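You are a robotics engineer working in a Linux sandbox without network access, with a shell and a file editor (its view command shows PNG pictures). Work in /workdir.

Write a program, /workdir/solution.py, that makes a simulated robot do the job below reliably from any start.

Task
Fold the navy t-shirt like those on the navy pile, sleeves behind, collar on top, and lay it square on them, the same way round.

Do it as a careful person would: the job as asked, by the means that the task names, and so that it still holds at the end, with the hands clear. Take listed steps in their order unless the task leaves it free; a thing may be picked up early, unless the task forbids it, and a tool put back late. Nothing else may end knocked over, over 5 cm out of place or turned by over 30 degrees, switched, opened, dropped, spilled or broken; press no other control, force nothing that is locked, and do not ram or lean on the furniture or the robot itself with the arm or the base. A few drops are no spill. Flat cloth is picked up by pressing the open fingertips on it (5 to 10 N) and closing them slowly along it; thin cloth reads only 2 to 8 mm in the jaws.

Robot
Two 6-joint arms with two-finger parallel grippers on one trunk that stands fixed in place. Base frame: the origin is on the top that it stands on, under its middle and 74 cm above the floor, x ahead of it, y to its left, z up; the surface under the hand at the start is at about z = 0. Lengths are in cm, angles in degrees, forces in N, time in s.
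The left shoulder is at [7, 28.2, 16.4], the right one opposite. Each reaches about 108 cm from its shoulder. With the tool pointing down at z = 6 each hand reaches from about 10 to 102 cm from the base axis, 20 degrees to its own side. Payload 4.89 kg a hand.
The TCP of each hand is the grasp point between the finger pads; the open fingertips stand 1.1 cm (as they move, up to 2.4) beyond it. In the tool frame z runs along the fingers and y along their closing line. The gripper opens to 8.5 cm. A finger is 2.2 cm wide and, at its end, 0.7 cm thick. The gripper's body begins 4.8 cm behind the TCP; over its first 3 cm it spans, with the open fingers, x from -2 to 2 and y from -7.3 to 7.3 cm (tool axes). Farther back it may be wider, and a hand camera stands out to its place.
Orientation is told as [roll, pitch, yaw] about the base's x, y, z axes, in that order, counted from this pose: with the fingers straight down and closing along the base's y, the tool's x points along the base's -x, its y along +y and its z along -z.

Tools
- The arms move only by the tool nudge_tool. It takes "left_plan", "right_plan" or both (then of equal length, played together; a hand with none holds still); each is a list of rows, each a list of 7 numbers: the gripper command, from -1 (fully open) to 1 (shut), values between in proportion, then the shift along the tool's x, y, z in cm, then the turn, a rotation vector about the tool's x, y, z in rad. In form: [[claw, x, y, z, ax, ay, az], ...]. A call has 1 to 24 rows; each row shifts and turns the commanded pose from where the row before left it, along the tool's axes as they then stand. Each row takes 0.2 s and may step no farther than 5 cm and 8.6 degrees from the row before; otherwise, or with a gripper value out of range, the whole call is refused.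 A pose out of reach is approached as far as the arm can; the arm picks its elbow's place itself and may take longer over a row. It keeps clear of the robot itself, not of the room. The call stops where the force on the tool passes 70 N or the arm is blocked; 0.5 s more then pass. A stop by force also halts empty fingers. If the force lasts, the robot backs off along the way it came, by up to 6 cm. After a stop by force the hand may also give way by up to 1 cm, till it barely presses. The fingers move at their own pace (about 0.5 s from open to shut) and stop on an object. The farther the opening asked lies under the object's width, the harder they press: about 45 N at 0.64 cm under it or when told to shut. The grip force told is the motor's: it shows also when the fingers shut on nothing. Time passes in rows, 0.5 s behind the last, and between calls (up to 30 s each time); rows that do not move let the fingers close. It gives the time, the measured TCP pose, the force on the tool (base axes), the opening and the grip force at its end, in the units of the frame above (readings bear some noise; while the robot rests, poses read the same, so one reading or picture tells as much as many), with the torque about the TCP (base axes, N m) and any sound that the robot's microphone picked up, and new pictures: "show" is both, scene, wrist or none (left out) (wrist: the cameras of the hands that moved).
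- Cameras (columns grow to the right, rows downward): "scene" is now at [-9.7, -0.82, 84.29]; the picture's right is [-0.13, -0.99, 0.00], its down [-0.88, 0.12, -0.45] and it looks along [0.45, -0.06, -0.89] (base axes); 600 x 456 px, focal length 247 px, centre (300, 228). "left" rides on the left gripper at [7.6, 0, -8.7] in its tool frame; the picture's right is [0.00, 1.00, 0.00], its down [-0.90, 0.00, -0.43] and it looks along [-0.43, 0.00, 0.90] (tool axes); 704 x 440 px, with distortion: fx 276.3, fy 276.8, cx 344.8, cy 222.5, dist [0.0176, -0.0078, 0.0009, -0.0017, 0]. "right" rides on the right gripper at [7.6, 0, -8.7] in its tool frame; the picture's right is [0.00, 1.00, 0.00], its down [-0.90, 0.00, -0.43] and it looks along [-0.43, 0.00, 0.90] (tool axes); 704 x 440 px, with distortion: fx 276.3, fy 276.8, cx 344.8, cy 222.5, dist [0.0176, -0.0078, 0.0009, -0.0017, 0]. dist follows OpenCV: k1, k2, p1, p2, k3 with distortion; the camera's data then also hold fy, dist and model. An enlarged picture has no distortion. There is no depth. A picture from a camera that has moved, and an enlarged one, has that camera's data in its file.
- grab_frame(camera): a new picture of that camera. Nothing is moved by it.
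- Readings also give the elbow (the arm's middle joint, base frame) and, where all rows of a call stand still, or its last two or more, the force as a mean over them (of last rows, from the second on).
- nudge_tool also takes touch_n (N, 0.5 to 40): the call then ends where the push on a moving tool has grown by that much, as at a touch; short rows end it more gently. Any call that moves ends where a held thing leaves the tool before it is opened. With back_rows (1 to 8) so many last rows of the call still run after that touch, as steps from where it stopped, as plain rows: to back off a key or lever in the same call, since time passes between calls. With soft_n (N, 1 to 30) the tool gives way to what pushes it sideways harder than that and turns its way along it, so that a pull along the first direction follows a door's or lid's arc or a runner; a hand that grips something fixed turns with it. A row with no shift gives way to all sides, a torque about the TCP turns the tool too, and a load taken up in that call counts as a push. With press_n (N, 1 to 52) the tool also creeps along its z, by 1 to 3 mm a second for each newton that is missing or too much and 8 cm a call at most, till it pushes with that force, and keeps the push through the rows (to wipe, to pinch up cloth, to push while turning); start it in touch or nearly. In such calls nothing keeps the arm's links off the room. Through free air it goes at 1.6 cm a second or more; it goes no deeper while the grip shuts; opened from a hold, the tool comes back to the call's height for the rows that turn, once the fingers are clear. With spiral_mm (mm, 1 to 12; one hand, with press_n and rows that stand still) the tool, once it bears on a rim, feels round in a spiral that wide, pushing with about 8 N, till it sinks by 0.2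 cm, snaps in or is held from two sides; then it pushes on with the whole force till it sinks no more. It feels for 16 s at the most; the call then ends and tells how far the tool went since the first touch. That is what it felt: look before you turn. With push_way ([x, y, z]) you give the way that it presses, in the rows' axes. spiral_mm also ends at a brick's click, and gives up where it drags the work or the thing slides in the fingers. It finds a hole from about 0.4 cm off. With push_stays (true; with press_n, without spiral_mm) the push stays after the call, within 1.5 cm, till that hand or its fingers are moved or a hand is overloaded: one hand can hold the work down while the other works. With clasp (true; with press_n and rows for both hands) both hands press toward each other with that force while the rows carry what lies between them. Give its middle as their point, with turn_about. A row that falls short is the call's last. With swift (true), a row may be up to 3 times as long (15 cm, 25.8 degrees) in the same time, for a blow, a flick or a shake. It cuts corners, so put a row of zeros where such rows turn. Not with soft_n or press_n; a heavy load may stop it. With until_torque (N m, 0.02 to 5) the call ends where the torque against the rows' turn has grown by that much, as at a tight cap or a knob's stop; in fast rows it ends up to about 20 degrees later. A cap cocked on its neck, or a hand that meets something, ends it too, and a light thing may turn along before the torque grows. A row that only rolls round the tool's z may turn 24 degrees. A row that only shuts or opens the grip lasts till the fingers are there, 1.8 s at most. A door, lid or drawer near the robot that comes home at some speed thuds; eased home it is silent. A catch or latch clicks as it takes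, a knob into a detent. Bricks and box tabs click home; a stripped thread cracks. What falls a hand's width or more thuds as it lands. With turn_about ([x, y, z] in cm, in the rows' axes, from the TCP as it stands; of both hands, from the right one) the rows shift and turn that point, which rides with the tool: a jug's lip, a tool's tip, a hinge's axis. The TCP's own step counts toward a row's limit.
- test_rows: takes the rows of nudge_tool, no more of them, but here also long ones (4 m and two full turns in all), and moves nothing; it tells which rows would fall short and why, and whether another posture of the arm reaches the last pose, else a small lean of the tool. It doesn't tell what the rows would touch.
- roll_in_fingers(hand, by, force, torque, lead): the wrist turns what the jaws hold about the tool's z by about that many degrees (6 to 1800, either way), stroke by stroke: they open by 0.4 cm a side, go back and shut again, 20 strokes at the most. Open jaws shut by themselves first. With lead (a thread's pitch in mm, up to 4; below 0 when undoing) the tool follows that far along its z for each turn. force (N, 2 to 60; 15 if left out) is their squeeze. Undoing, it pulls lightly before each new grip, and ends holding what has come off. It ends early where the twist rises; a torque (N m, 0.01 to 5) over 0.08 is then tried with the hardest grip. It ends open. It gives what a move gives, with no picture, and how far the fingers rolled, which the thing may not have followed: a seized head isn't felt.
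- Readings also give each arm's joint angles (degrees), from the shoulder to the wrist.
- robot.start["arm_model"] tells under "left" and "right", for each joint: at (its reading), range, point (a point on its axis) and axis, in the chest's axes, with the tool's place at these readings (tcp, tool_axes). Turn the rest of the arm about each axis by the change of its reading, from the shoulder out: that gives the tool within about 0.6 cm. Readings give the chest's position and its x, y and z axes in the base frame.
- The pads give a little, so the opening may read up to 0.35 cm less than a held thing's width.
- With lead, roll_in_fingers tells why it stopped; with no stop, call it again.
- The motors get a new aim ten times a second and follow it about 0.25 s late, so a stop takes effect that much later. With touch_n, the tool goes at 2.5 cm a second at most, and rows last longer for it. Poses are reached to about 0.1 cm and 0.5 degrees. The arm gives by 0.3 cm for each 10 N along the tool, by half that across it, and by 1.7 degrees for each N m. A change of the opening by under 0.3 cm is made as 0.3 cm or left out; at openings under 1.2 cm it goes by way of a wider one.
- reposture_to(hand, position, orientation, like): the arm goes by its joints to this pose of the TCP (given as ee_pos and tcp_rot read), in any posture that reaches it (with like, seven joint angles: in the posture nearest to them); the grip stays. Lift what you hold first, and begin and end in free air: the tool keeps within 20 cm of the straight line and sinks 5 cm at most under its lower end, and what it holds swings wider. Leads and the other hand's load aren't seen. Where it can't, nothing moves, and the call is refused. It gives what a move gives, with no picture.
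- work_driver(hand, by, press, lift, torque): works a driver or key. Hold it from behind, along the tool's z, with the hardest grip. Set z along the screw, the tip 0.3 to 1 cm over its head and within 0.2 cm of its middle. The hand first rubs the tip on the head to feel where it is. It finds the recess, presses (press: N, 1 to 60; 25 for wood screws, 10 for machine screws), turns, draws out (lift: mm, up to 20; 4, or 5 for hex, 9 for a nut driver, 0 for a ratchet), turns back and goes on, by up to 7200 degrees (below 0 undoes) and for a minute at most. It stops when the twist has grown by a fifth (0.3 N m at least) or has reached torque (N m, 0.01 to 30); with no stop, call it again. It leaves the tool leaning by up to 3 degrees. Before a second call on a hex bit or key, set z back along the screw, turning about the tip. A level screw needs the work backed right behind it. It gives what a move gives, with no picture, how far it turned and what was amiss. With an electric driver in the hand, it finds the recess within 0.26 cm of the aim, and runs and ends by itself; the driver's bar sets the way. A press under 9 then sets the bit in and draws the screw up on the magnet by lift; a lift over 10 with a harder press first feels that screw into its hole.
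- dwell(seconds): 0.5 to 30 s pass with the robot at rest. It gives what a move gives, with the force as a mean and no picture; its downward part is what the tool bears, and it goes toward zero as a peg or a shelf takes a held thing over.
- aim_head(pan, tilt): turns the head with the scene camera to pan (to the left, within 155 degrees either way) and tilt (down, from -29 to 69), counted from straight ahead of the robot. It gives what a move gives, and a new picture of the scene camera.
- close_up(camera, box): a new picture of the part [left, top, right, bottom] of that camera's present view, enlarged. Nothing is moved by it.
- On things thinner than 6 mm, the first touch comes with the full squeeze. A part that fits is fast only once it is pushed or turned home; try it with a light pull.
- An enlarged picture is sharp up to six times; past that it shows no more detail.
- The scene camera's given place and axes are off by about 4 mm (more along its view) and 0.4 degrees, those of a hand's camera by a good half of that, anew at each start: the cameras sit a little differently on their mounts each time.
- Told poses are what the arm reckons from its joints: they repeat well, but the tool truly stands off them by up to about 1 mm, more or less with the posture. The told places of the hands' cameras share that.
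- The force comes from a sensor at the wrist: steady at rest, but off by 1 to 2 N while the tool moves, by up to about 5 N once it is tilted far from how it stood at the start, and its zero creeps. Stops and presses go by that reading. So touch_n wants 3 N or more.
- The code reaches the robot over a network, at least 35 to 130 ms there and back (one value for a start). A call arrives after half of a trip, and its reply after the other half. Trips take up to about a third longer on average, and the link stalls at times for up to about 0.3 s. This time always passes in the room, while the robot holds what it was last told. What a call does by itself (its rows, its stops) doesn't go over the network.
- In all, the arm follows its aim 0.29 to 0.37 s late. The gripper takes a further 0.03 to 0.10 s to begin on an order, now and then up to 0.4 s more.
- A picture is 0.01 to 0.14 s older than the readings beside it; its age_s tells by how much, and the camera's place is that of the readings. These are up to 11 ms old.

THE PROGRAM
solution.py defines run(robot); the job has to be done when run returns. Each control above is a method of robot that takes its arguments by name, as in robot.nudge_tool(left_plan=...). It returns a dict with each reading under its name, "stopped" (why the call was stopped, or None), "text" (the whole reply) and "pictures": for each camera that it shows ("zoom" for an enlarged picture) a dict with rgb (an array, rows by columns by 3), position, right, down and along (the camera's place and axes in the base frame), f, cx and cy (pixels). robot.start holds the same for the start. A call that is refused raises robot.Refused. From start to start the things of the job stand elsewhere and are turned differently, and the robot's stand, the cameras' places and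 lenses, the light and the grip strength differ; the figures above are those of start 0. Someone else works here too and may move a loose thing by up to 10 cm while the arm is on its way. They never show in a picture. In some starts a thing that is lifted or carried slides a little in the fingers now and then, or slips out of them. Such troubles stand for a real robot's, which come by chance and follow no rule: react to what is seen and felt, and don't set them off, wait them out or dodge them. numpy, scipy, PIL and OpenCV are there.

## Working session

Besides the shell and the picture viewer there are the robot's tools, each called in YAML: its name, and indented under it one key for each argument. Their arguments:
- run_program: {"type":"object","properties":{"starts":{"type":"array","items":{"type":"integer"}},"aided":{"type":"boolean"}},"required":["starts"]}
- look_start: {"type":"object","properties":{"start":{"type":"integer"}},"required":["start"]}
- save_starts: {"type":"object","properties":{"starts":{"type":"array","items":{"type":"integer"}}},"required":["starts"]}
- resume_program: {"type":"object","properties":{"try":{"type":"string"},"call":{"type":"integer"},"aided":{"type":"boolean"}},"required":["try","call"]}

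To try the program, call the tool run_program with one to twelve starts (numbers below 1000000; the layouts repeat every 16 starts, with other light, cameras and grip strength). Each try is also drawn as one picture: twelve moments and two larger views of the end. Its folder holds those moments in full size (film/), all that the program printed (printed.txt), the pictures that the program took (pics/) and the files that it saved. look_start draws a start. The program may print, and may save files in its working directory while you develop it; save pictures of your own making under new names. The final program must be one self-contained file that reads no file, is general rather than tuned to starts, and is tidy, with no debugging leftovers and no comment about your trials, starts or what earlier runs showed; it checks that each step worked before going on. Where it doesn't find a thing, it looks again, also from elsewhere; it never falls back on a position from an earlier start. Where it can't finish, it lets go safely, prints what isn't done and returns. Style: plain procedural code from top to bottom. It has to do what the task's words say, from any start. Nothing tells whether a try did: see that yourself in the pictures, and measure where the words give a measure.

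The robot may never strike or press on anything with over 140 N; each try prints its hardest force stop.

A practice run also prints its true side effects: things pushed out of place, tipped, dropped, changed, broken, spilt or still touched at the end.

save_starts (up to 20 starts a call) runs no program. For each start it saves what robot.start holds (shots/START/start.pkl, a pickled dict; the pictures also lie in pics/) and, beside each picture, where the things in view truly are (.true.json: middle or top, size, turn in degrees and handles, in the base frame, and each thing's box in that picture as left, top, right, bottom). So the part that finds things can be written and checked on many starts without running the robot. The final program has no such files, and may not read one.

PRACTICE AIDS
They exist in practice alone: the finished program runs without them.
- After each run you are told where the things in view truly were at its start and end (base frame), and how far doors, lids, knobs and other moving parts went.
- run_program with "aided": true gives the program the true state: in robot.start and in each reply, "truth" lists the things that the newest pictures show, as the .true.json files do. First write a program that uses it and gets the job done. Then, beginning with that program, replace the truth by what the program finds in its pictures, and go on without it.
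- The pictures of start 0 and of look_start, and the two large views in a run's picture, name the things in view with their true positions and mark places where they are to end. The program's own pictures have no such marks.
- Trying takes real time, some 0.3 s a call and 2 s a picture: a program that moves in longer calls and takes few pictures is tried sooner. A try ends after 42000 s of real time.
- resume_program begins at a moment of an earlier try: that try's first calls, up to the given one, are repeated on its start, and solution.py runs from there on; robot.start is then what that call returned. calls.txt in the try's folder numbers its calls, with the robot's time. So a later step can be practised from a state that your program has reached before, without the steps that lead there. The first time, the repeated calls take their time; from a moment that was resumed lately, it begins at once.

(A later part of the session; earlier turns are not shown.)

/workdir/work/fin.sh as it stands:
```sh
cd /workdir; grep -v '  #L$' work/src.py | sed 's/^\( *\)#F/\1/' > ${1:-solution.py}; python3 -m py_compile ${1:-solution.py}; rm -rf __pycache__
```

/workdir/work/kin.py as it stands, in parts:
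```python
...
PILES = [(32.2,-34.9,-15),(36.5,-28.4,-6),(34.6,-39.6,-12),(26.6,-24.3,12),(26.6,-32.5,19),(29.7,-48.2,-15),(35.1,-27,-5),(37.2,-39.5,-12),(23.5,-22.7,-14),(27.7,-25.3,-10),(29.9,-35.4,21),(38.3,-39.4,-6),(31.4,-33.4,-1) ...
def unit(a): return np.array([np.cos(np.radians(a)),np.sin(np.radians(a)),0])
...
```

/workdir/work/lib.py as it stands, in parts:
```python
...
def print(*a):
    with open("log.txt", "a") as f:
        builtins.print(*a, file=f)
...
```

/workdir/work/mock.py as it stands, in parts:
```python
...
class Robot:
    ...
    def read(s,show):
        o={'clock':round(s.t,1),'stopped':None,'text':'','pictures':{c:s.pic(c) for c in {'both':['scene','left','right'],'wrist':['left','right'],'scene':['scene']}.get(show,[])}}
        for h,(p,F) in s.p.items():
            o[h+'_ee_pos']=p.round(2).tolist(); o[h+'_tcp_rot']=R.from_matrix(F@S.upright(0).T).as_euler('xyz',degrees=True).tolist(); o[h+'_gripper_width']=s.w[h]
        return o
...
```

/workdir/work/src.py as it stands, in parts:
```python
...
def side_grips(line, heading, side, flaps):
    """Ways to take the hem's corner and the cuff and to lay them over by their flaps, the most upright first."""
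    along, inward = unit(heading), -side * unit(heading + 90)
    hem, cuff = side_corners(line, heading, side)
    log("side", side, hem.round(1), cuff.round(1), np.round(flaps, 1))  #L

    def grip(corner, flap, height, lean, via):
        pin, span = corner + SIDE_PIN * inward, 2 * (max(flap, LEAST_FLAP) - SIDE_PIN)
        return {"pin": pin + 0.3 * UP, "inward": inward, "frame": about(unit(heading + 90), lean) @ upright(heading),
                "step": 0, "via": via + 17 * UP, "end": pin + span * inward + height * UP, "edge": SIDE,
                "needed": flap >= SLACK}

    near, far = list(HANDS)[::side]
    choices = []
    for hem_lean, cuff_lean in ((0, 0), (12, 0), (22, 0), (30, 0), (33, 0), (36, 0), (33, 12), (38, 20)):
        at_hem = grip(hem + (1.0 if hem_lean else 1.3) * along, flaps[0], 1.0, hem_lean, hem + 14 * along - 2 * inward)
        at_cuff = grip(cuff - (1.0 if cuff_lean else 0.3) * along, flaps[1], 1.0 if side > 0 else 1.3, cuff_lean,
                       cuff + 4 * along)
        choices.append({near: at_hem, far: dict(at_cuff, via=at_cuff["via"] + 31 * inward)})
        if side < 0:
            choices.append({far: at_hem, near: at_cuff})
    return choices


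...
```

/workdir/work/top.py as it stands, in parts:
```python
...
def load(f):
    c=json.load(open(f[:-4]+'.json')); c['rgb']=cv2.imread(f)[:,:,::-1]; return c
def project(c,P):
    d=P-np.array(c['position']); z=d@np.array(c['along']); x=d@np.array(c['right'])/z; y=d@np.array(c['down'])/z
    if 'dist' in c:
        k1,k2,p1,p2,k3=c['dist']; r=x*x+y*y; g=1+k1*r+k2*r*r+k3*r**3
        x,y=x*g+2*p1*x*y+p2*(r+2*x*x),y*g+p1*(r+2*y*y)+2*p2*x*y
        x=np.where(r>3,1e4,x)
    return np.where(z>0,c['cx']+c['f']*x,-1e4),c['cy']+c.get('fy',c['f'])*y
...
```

View /workdir/work/v.png

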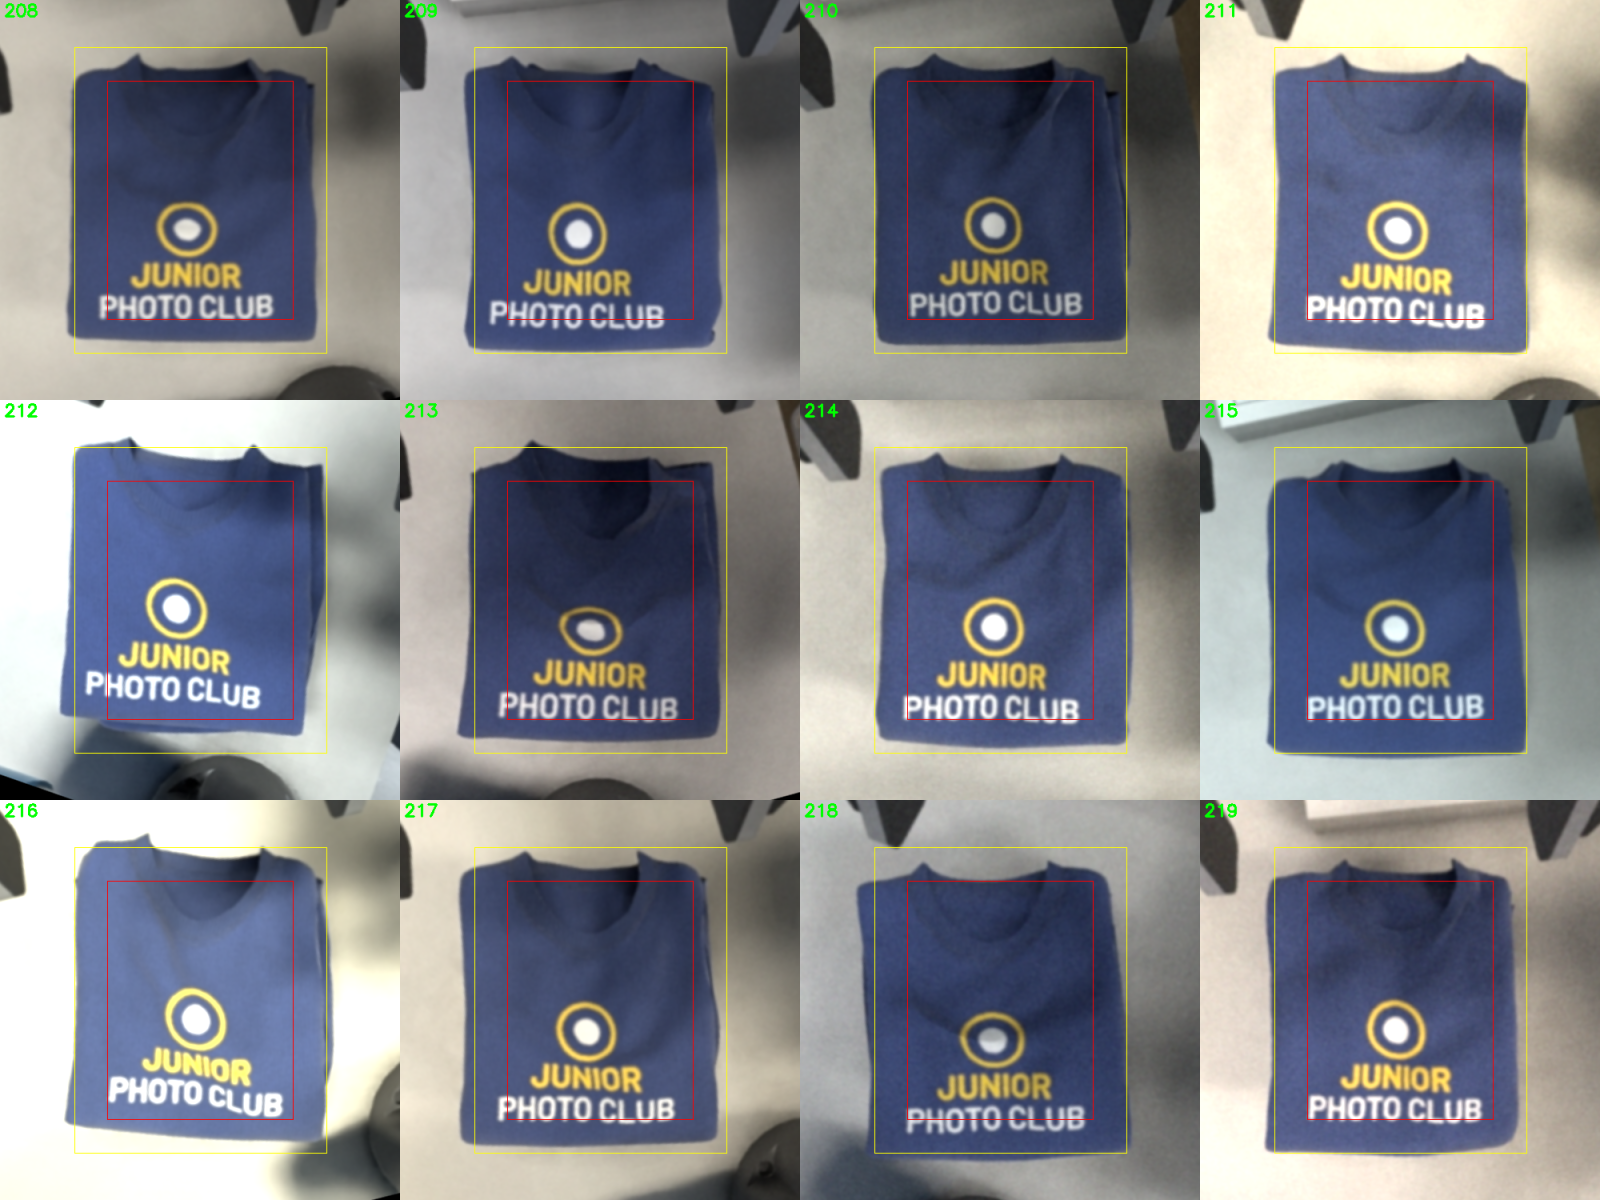

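View /workdir/runs/058_start209/film.png

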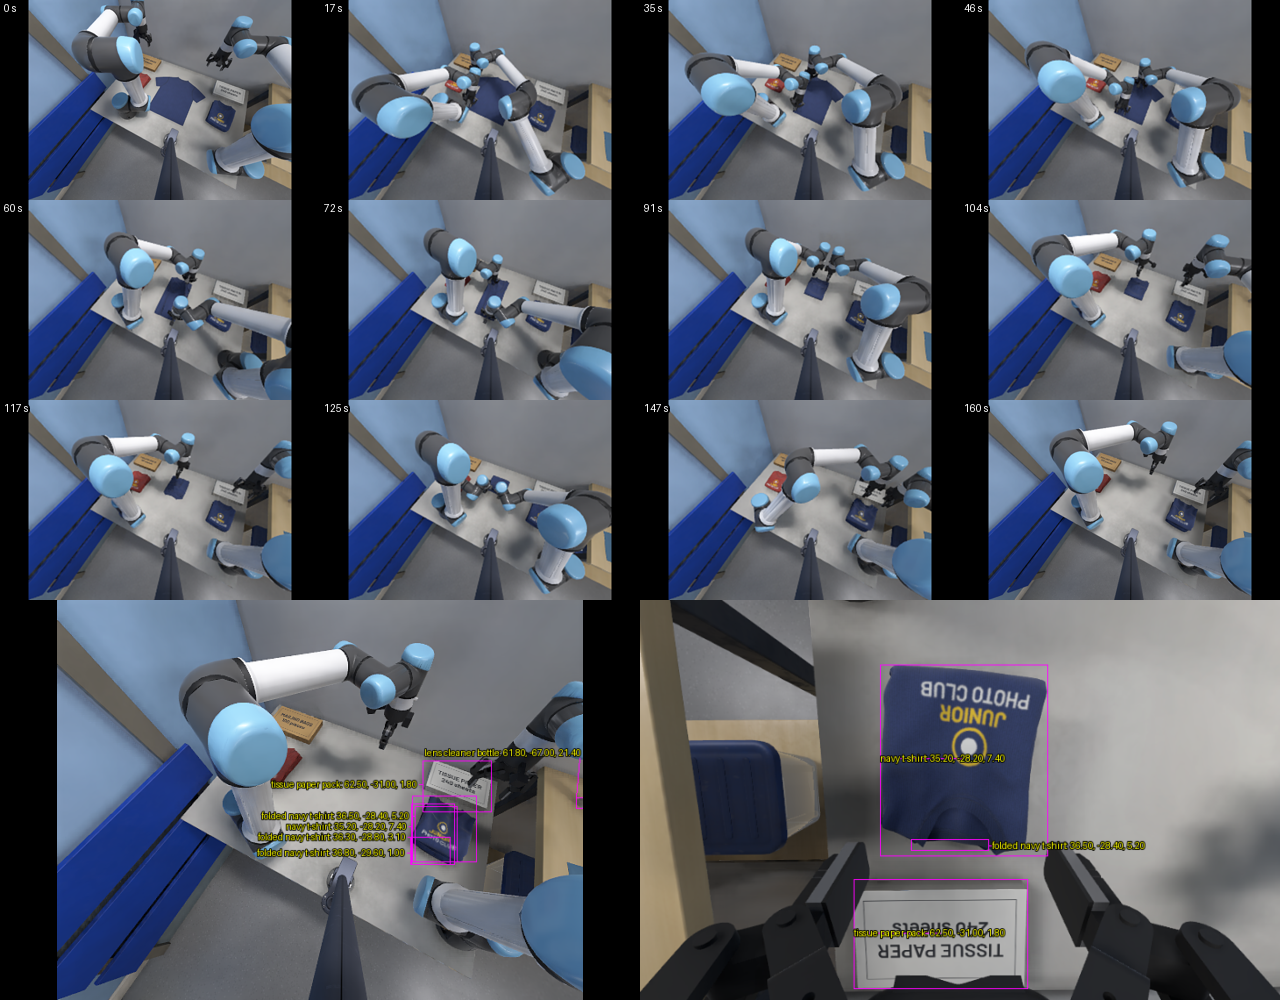

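```bash
cd /workdir; for f in runs/05[3467]_start*/log.txt; do n=${f#runs/}; n=${n%/log.txt}; s=${n#*start}; echo "$n L$((s%16)) $(grep -E '^(try|pinch)' $f | head -4 | awk '{ if ($1=="try") printf "lean %s ", $2; else printf "%s %s %s | ", $3,$4,$5}')"; done | grep -E 'lean (2|3)[0-9].*\|.*\|' | head -50; ls runs/058_start209/pics | head -30
```

```text
053_start86 L6 lean 30 w=0.32,0.26 z=2.81,2.53  | lean 0 w=0.26,0.35 z=2.6,2.59  | 
053_start88 L8 lean 33 w=0.29,0.24 z=2.8,2.63  | lean 0 w=0.29,0.31 z=2.63,2.62  | 
053_start94 L14 lean 30 w=0.36,0.29 z=2.68,2.64  | lean 0 w=0.4,0.36 z=2.64,2.64  | 
053_start95 L15 lean 33 w=0.29,0.26 z=2.74,2.52  | lean 0 w=0.32,0.38 z=2.64,2.6  | 
053_start99 L3 lean 30 w=0.31,0.29 z=2.8,2.64  | lean 0 w=0.23,0.36 z=2.68,2.63  | 
054_start102 L6 lean 30 w=0.33,0.24 z=2.79,2.6  | lean 0 w=0.21,0.36 z=2.7,2.6  | 
054_start104 L8 lean 33 w=0.36,0.2 z=2.66,2.62  | lean 0 w=0.4,0.36 z=2.64,2.64  | 
054_start111 L15 lean 30 w=0.28,0.28 z=2.82,2.61  | lean 0 w=0.2,0.32 z=2.64,2.6  | 
054_start89 L9 lean 30 w=0.0,0.28 z=4.21,2.65  | lean 33 w=0.32,0.28 z=2.78,2.66  | 
054_start94 L14 lean 30 w=0.32,0.32 z=2.71,2.62  | lean 0 w=0.4,0.36 z=2.63,2.63  | 
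054_start99 L3 lean 30 w=0.29,0.23 z=2.82,2.65  | lean 0 w=0.31,0.36 z=2.68,2.63  | 
056_start102 L6 lean 33 w=0.33,0.24 z=2.78,2.57  | lean 0 w=0.24,0.36 z=2.71,2.59  | 
056_start104 L8 lean 30 w=0.32,0.24 z=2.81,2.61  | lean 0 w=0.24,0.4 z=2.64,2.62  | 
056_start111 L15 lean 30 w=0.32,0.28 z=2.81,2.6  | lean 0 w=0.28,0.36 z=2.63,2.62  | 
056_start94 L14 lean 30 w=0.29,0.32 z=2.81,2.63  | lean 0 w=0.4,0.4 z=2.61,2.64  | 
056_start99 L3 lean 30 w=0.31,0.21 z=2.81,2.64  | lean 0 w=0.29,0.39 z=2.68,2.65  | 
057_start102 L6 lean 33 w=0.33,0.24 z=2.8,2.57  | lean 0 w=0.33,0.36 z=2.72,2.6  | 
057_start104 L8 lean 30 w=0.2,0.24 z=2.81,2.61  | lean 0 w=0.24,0.4 z=2.66,2.62  | 
057_start111 L15 lean 33 w=0.28,0.24 z=2.81,2.61  | lean 0 w=0.24,0.36 z=2.65,2.61  | 
057_start94 L14 lean 30 w=0.32,0.29 z=2.78,2.61  | lean 0 w=0.4,0.36 z=2.63,2.62  | 
057_start99 L3 lean 30 w=0.36,0.31 z=2.84,2.63  | lean 0 w=0.29,0.36 z=2.68,2.63  | 
000_left.json
000_left.png
000_right.json
000_right.png
000_scene.json
000_scene.png
001_left.json
001_left.png
001_right.json
001_right.png
002_right.json
002_right.png
003_left.json
003_left.png
003_right.json
003_right.png
005_left.json
005_left.png
005_right.json
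005_right.png
006_left.json
006_left.png
006_right.json
006_right.png
011_left.json
011_left.png
011_right.json
011_right.png
018_left.json
018_left.png
```

```bash
cd /workdir; sed -n 1,32p runs/054_start89/log.txt | cut -c1-220; grep -E '^pinch' runs/0[45]*/log.txt | grep -E 'w=0\.[01][0-9]?,|,0\.[01][0-9]? ' | cut -c1-110 | tail -30; grep -c '^pinch' runs/0[45]*/log.txt | wc -l
```

```text
29 {}
shape [ 27.4 -25.3   0. ] -9.5 22.0 18.2 [10.2  10.77] 0.911
height 5.2 print 30.8 [-4.4  1.4  0. ]
shirt [37.6 12.2  0. ] 0.0 1563
flaps [ 7.  15.7]
gap 43.0
side 1 [15.2 28.5  0. ] [48.7 38.1  0. ] [ 7.  15.7]
try 30 0 left
wrong left 0.0
wrong right 0.0
REAL 172 7 {'press_n': 6} 14.9
pinch t=14.9 w=0.0,0.28 z=4.21,2.65 
REAL 95 3 {'show': 'none'} 16.3
flaps [ 6.9 13.7]
gap 43.2
side 1 [15.2 28.7  0. ] [48.6 37.   0. ] [ 6.9 13.7]
try 33 0 left
wrong left 0.0
wrong right 0.0
REAL 71 1 {'show': 'none'} 28.1
REAL 155 7 {'press_n': 6} 30.3
pinch t=30.3 w=0.32,0.28 z=2.78,2.66 
REAL 216 11 {'show': 'none'} 33.3
over t=33.3 w=0.32,0.28 z=3.47,3.11 
REAL 122 7 {'show': 'wrist'} 35.7
room left 1109 4.5
room right 2140 7.9
TRUE loose {'centre': [38.0, 10.2, 0.4], 'corners': [[56.7, 23.3, 0.5], [14.7, 21.3, 0.8], [14.9, -3.8, 0.2], [49.7, -12.1, 0.2]], 'own_corners': [[14.9, -3.8, 0.2], [15.1, 15.7, 1.8], [48.9, 11.8, 0.8], [49.7, -12.1, 0.
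REAL 415 19 {'press_n': 7} 41.7
spread t=41.7 w=5.68,5.48 z=2.68,2.61  [(4.6, -0.8, 0.18), (6.3, -1.9, 0.2)]
REAL 86 3 {'show': 'none'} 43.1
flaps [-0.6  0.1]
runs/040_start12/log.txt:pinch t=25.0 w=0.32,0.19 z=2.77,2.68 
runs/045_start58/log.txt:pinch t=59.7 w=0.16,0.31 z=2.73,2.79 
runs/051_start73/log.txt:pinch t=14.0 w=0.0,0.36 z=4.55,2.59 
runs/054_start89/log.txt:pinch t=14.9 w=0.0,0.28 z=4.21,2.65 
117
```

```bash
cd /workdir; python3 - <<'E'
import glob,cv2,numpy as np
rows=[]
for s in (209,214):
    fs=sorted(glob.glob(f'runs/058_start{s}/pics/*_left.png'))
    print([f[-12:-9] for f in fs[:9]])
    rows.append(np.hstack([cv2.resize(cv2.imread(f),(528,330)) for f in fs[4:7]]))
cv2.imwrite('work/v.png',np.vstack(rows))
E
```

```text
['000', '001', '003', '005', '006', '011', '018', '024', '031']
['000', '001', '003', '005', '006', '011', '018', '023', '030']
```

View /workdir/work/v.png

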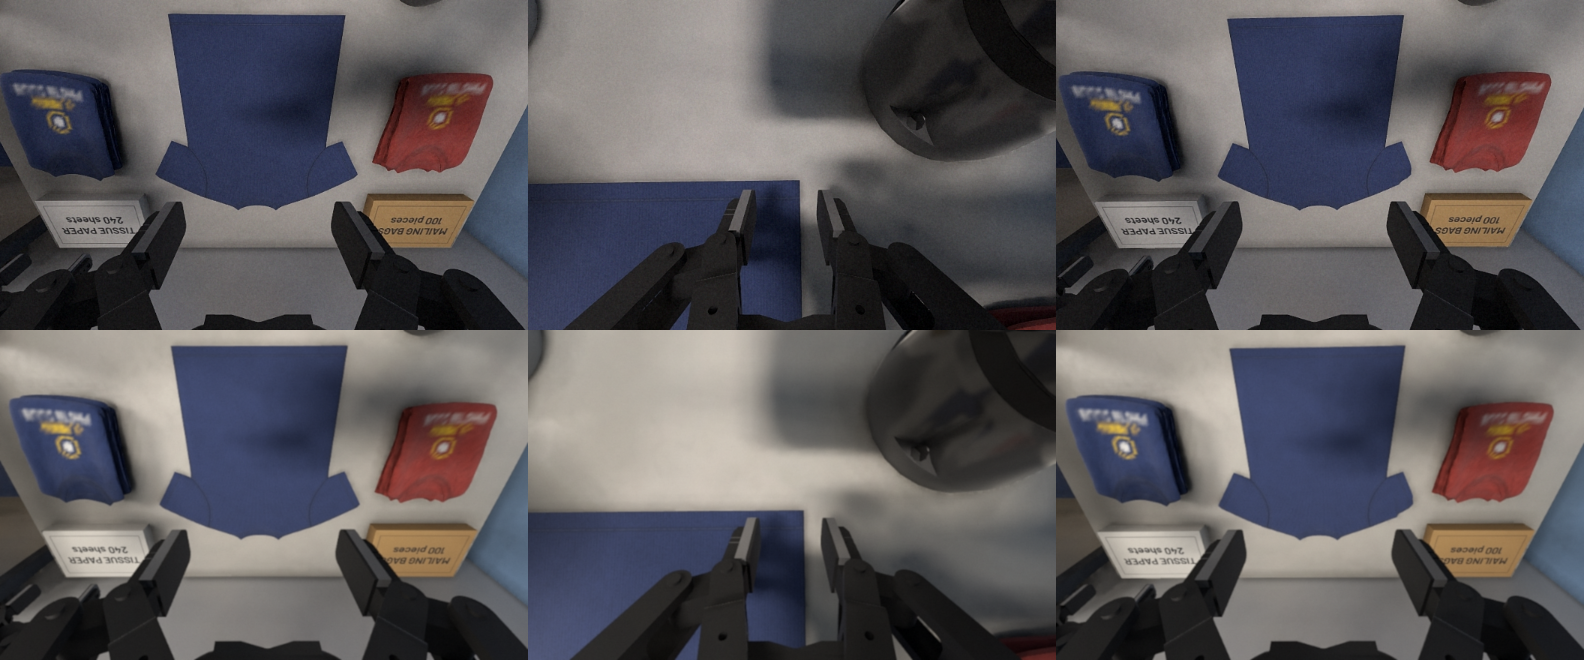

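```bash
cd /workdir; cp solution.py work/final_058.py; cat > solution.py <<'E'
def run(robot):
    keys = ("clock", "left_ee_pos", "left_tcp_rot", "left_wrist_force", "left_torque", "left_gripper_width", "left_joint angles", "stopped")
    print({k: robot.start.get(k) for k in keys})
    print(robot.start["text"][:600])
    r = robot.dwell(seconds=0.5)
    print({k: r.get(k) for k in keys})
E
```

```text
(no output)
```

resume_program:
  try: "058_start209"
  call: 11

```text
start 209: the program ran to its end; ended at 19 s after 1 calls; force stops 0; side effects: club tee is still touched; picture: runs/059_start209/film.png
truly, at the start (base frame, cm): navy t-shirt middle [38.1, 12.0, 0.2], its own corners (two of the hem, then the upper outer ends) [[15.0, -4.7, 0.2], [15.0, 28.6, 0.2], [49.6, 37.2, 0.3], [49.6, -13.2, 0.3]], the middle of its top edge [58.4, 12.0, 0.2], 100% lying open; mailing bags pack middle [62.5, 55.0, 1.8], turned -90.0 degrees; folded red t-shirt middle [36.5, 50.8, 3.1], turned -89.0 degrees; folded red t-shirt middle [36.9, 50.1, 1.0], turned -91.0 degrees; tissue paper pack middle [62.5, -31.0, 1.8], turned -90.0 degrees; folded navy t-shirt middle [36.5, -28.4, 5.2], turned -96.0 degrees; folded navy t-shirt middle [36.3, -28.8, 3.1], turned -95.0 degrees; folded navy t-shirt middle [36.8, -29.6, 1.0], turned -98.0 degrees
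truly, at the end (base frame, cm): navy t-shirt middle [38.1, 12.0, 0.2], its own corners (two of the hem, then the upper outer ends) [[15.0, -4.7, 0.2], [15.0, 28.6, 0.2], [49.6, 37.3, 0.2], [49.6, -13.2, 0.3]], the middle of its top edge [58.4, 12.0, 0.2], 100% lying open; folded red t-shirt middle [36.9, 50.1, 1.0], turned -91.0 degrees; folded red t-shirt middle [36.5, 50.8, 3.1], turned -89.0 degrees; mailing bags pack middle [62.5, 55.0, 1.8], turned -90.0 degrees
{'clock': 18.0, 'left_ee_pos': [17.38, 27.56, 3.96], 'left_tcp_rot': [0.0, 30.5, -0.2], 'left_wrist_force': [-0.5, 0.7, 0.7], 'left_torque': [-0.11, -0.14, 0.03], 'left_gripper_width': 3.84, 'left_joint angles': [2.6, -17.4, 0.0, 151.0, 103.2, 88.8, 2.1], 'stopped': None}
clock: 18.0
left_ee_pos: [17.38, 27.56, 3.96]
left_tcp_rot: [0.0, 30.5, -0.2]
left_wrist_force: [-0.5, 0.7, 0.7]
left_torque: [-0.11, -0.14, 0.03]
left_gripper_width: 3.84
left_gripper_force: 0.1
left_joint angles: [2.6, -17.4, 0.0, 151.0, 103.2, 88.8, 2.1]
left_elbow: [-6.69, 41.9, 57.0]
left hand out of reach, approached as far as the arm can: row 1 (row 1: the arm would meet the robot's body; short by 1.1 cm and 0.0 degrees)
right_ee_pos: [48.74, 36.96, 2.61]
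right_tcp_rot: [0.2, 0.1, -0.3]
right_wrist_force: [0.0, -0.3, -0.1]
right_torque: [0.03, 0.02, 0.02]
right_gripper_width: 3.76
right
{'clock': 19.1, 'left_ee_pos': [17.39, 27.58, 3.95], 'left_tcp_rot': [0.0, 30.4, -0.2], 'left_wrist_force': [-0.6, 0.7, 1.2], 'left_torque': [-0.11, -0.17, 0.04], 'left_gripper_width': 3.84, 'left_joint angles': [2.6, -17.5, 0.0, 151.1, 103.3, 88.8, 2.1], 'stopped': None}
```

resume_program:
  try: "058_start209"
  call: 12

```text
start 209: the program ran to its end; ended at 21 s after 1 calls; force stops 0; side effects: club tee is still touched; picture: runs/060_start209/film.png
truly, at the start (base frame, cm): navy t-shirt middle [38.1, 12.0, 0.2], its own corners (two of the hem, then the upper outer ends) [[15.0, -4.7, 0.2], [15.0, 28.6, 0.2], [49.6, 37.2, 0.3], [49.6, -13.2, 0.3]], the middle of its top edge [58.4, 12.0, 0.2], 100% lying open; mailing bags pack middle [62.5, 55.0, 1.8], turned -90.0 degrees; folded red t-shirt middle [36.5, 50.8, 3.1], turned -89.0 degrees; folded red t-shirt middle [36.9, 50.1, 1.0], turned -91.0 degrees; tissue paper pack middle [62.5, -31.0, 1.8], turned -90.0 degrees; folded navy t-shirt middle [36.5, -28.4, 5.2], turned -96.0 degrees; folded navy t-shirt middle [36.3, -28.8, 3.1], turned -95.0 degrees; folded navy t-shirt middle [36.8, -29.6, 1.0], turned -98.0 degrees
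truly, at the end (base frame, cm): navy t-shirt middle [38.3, 12.6, 0.2], its own corners (two of the hem, then the upper outer ends) [[15.5, -4.4, 0.2], [14.9, 28.9, 0.2], [49.4, 35.2, 0.1], [50.0, -12.3, 0.2]], the middle of its top edge [58.5, 13.0, 0.2], 100% lying open; folded red t-shirt middle [36.9, 50.1, 1.0], turned -91.0 degrees; folded red t-shirt middle [36.5, 50.8, 3.1], turned -89.0 degrees; mailing bags pack middle [62.5, 55.0, 1.8], turned -90.0 degrees
{'clock': 20.2, 'left_ee_pos': [16.98, 25.68, 3.31], 'left_tcp_rot': [0.0, 30.4, -0.1], 'left_wrist_force': [-0.1, 0.1, 1.2], 'left_torque': [-0.03, -0.11, 0.0], 'left_gripper_width': 0.0, 'left_joint angles': [7.0, -14.6, 0.0, 150.8, 106.0, 86.5, 6.0], 'stopped': None}
clock: 20.2
left_ee_pos: [16.98, 25.68, 3.31]
left_tcp_rot: [0.0, 30.4, -0.1]
left_wrist_force: [-0.1, 0.1, 1.2]
left_torque: [-0.03, -0.11, 0.0]
left_gripper_width: 0.0
left_gripper_force: 26.6
left_joint angles: [7.0, -14.6, 0.0, 150.8, 106.0, 86.5, 6.0]
left_elbow: [-4.69, 42.6, 57.5]
right_ee_pos: [48.66, 35.18, 2.64]
right_tcp_rot: [0.3, -0.1, -0.3]
right_wrist_force: [-0.3, 1.5, 5.6]
right_torque: [0.0, -0.01, 0.0]
right_gripper_width: 0.2
right_gripper_force: 17.1
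right_joint angles: [52.3, 65.1, 0.0, 35.9, 101.3, 89.8, 52.6]
right_elbow: [29.0, -11.09, 34.31]
left joints allow a turn a
{'clock': 21.2, 'left_ee_pos': [16.99, 25.68, 3.31], 'left_tcp_rot': [0.0, 30.4, -0.1], 'left_wrist_force': [-0.1, 0.1, 1.4], 'left_torque': [-0.02, -0.13, -0.01], 'left_gripper_width': 0.0, 'left_joint angles': [7.0, -14.6, 0.0, 150.8, 106.0, 86.5, 6.0], 'stopped': None}
```

```bash
cd /workdir; cp work/final_058.py solution.py; python3 - <<'E'
import sys,re,ast,glob; sys.path.insert(0,'work')
import numpy as np
from kin import PILES,unit
out={}
for f in sorted(glob.glob('runs/0[45]*_start*/log.txt')):
    run=int(f[5:8]); n=int(f.split('start')[1].split('/')[0]); T=open(f).read()
    m=re.findall(r'TRUE end (.*)',T)
    if run<46 or not m or 'Not done' in T: continue
    t=ast.literal_eval(m[-1]); cx,cy,a=PILES[n%16]
    F=lambda p:((np.array(p)-[cx,cy,0])@np.array([unit(a),unit(a+90)]).T)
    c=F(t['corners']); near=c[c[:,0]<0]; near=near[np.argsort(-near[:,1])]
    if len(near)!=2: continue
    ang=np.degrees(np.arctan2(near[1,0]-near[0,0],near[0,1]-near[1,1]))
    e=re.findall(r'end pose (\d+) slice\(None, (\w+)',T)
    out.setdefault(n%16,[]).append((run,n,near[:,0].mean(),near[:,1].mean(),ang,F(t['neck'])[0],F(t['neck'])[1],e[-1] if e else None))
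for L in sorted(out):
    A=np.array([r[2:7] for r in out[L]])
    print('L',L,PILES[L],'n',len(A),'nearU nearV ang neckU neckV',A.mean(0).round(1),'sd',A.std(0).round(1),set(r[7] for r in out[L]))
for L in (4,8):
    for r in out[L]: print(L,r[:2],np.round(r[2:7],1))
E
grep -n 'grab\|test' runs/058_start212/calls.txt | tr '\n' ' '; tail -22 runs/058_start212/calls.txt | tr '\n' ' '
```

```text
L 0 (32.2, -34.9, -15) n 3 nearU nearV ang neckU neckV [-10.2   0.8   0.7   9.9  -0.1] sd [0.5 0.3 3.  0.4 0.3] {('0', 'None')}
L 1 (36.5, -28.4, -6) n 1 nearU nearV ang neckU neckV [-9.8  1.   0.1  9.8 -0.3] sd [0. 0. 0. 0. 0.] {('0', 'None')}
L 3 (26.6, -24.3, 12) n 2 nearU nearV ang neckU neckV [-10.1   0.4  -0.8  10.3   0. ] sd [0.  0.1 1.3 0.2 0.1] {('0', 'None')}
L 4 (26.6, -32.5, 19) n 6 nearU nearV ang neckU neckV [-10.1  -0.3  -0.   10.2  -0.5] sd [0.1 0.4 1.7 0.2 0.4] {None, ('0', 'None')}
L 5 (29.7, -48.2, -15) n 2 nearU nearV ang neckU neckV [-10.2   0.7  -0.6   9.5  -0.3] sd [0.  0.6 0.8 0.4 0.2] {('10', 'None')}
L 6 (35.1, -27, -5) n 3 nearU nearV ang neckU neckV [-10.8   0.   -0.6   9.9   0.1] sd [0.1 0.4 2.3 0.3 0.5] {('0', 'None')}
L 7 (37.2, -39.5, -12) n 4 nearU nearV ang neckU neckV [-10.6   0.6   0.8   9.9  -0.1] sd [0.4 0.6 1.2 0.2 0.2] {('0', 'None')}
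L 8 (23.5, -22.7, -14) n 4 nearU nearV ang neckU neckV [-10.2   0.2  -0.1   9.8  -0.4] sd [0.2 0.7 1.7 0.1 0.2] {('6', 'None')}
L 9 (27.7, -25.3, -10) n 1 nearU nearV ang neckU neckV [-10.4   0.3   0.3  10.1   1. ] sd [0. 0. 0. 0. 0.] {('0', 'None')}
L 10 (29.9, -35.4, 21) n 4 nearU nearV ang neckU neckV [-10.6   0.4  -1.2   9.9   0.2] sd [0.3 0.5 0.5 0.1 0.5] {None, ('6', 'None'), ('0', 'None')}
L 11 (38.3, -39.4, -6) n 4 nearU nearV ang neckU neckV [-10.5   0.    0.5   9.5  -0.3] sd [0.2 0.3 2.3 0.4 0.4] {('0', 'None')}
L 12 (31.4, -33.4, -1) n 3 nearU nearV ang neckU neckV [-10.4   0.3   0.3   9.9   0.6] sd [0.4 0.1 2.5 0.3 0.6] {('0', 'None')}
L 13 (32.7, -40.5, -23) n 3 nearU nearV ang neckU neckV [-10.5   0.1   0.4  10.2  -0.4] sd [0.2 0.7 4.1 0.2 0.3] {('0', 'None')}
L 14 (24.2, -20.6, -19) n 3 nearU nearV ang neckU neckV [-10.   -0.4   2.8  10.5  -0.2] sd [0.2 0.4 2.5 0.2 0.1] {('0', 'None')}
L 15 (27.4, -25.9, 1) n 4 nearU nearV ang neckU neckV [-10.4   0.4   1.    9.8   0.3] sd [0.5 0.1 2.  0.5 0.3] {('0', 'None')}
4 (46, 68) [-10.1  -0.5   0.7  10.3  -0.4]
4 (47, 68) [-10.2  -0.5   1.   10.4  -0.5]
4 (48, 68) [-10.1  -0.5   0.7   9.9  -1.1]
4 (49, 68) [-10.1  -0.5   0.7  10.1  -0.8]
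4 (50, 68) [-10.1  -0.5   0.7  10.2  -0.4]
4 (53, 100) [-10.3   0.6  -3.8  10.    0.2]
8 (53, 88) [-10.2  -0.7  -0.1  10.   -0.7]
8 (54, 104) [-10.2  -0.2   1.8   9.6  -0.2]
8 (56, 104) [-10.    0.5  -2.8   9.9  -0.2]
8 (57, 104) [-10.5   1.2   0.8   9.8  -0.6]
6:6 12.7 s test_rows 7:7 12.8 s test_rows 19:19 37.9 s test_rows 31:31 64.3 s test_rows 52:52 104.5 s grab_frame 53:53 104.7 s test_rows 59:59 116.6 s grab_frame 60:60 116.8 s test_rows 61:61 116.9 s test_rows 55 109.3 s nudge_tool 56 112.0 s nudge_tool 57 114.1 s nudge_tool 58 116.5 s nudge_tool 59 116.6 s grab_frame 60 116.8 s test_rows 61 116.9 s test_rows 62 119.2 s nudge_tool 63 121.4 s nudge_tool 64 123.3 s nudge_tool 65 125.4 s nudge_tool 66 127.5 s nudge_tool 67 129.2 s nudge_tool 68 131.1 s nudge_tool 69 132.6 s nudge_tool 70 133.6 s nudge_tool 71 135.1 s nudge_tool 72 137.8 s nudge_tool 73 140.3 s nudge_tool 74 142.2 s nudge_tool 75 145.8 s nudge_tool 76 147.4 s nudge_tool 
```

View /workdir/runs/058_start212/film.png

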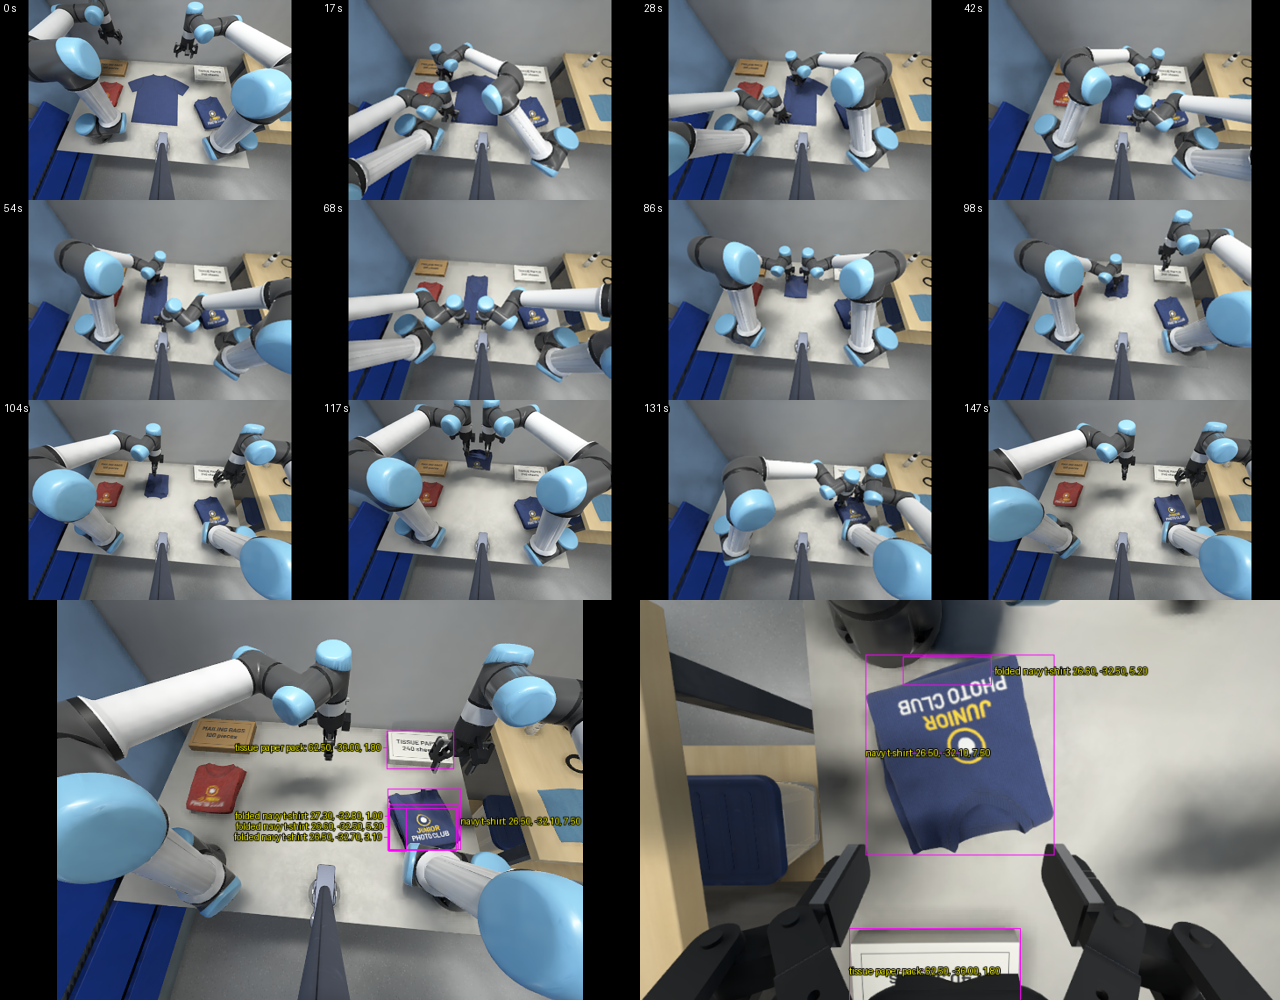

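```bash
cd /workdir; python3 - <<'E'
import glob,cv2,sys,numpy as np
sys.path.insert(0,'work')
from top import load,project
from kin import PILES
rows=[]
for k in (-2,-1):
    r=[]
    for s in (213,218,210,211):
        f=sorted(glob.glob(f'runs/058_start{s}/pics/*_right.png'))[k]; c=load(f)
        u,v=project(c,np.array([[*PILES[s%16][:2],7.]])); u,v=int(u[0]),int(v[0])
        im=cv2.copyMakeBorder(cv2.imread(f),150,150,150,150,0)[v:v+300,u:u+300]
        im=(255*(cv2.resize(im,(420,420),interpolation=cv2.INTER_CUBIC)/255.)**0.7).astype(np.uint8)[::-1,::-1].copy()
        cv2.putText(im,str(s),(5,20),0,.7,(0,255,0),2); r.append(im)
    rows.append(np.hstack(r))
cv2.imwrite('work/v.png',np.vstack(rows))
E
```

```text
(no output)
```

View /workdir/work/v.png

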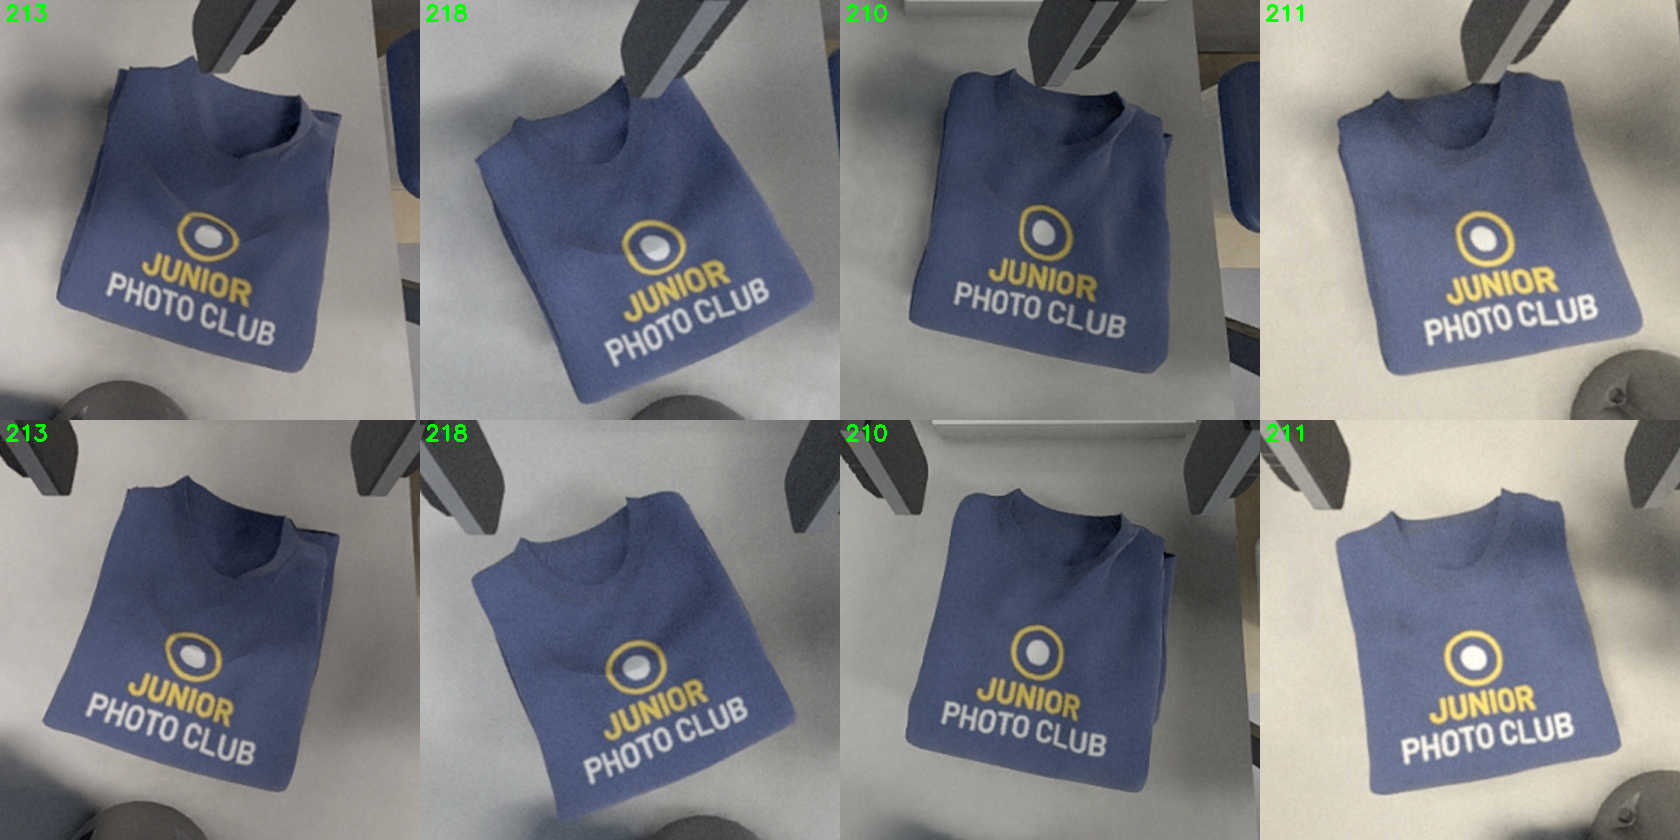

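```bash
cd /workdir; python3 - <<'E'
s=open('work/src.py').read()
a="(22, 0), (30, 0), (33, 0)"; assert s.count(a)==1
open('work/src.py','w').write(s.replace(a,"(22, 0), (33, 0)"))
E
sh work/fin.sh; cp solution.py work/final_061.py; cp work/src.py work/src_061.py; diff work/final_058.py solution.py; md5sum solution.py
```

```text
715c715
<     for hem_lean, cuff_lean in ((0, 0), (12, 0), (22, 0), (30, 0), (33, 0), (36, 0), (33, 12), (38, 20)):
---
>     for hem_lean, cuff_lean in ((0, 0), (12, 0), (22, 0), (33, 0), (36, 0), (33, 12), (38, 20)):
bc21a5f3e433da50feb7a1ce15d7b2ee  solution.py
```

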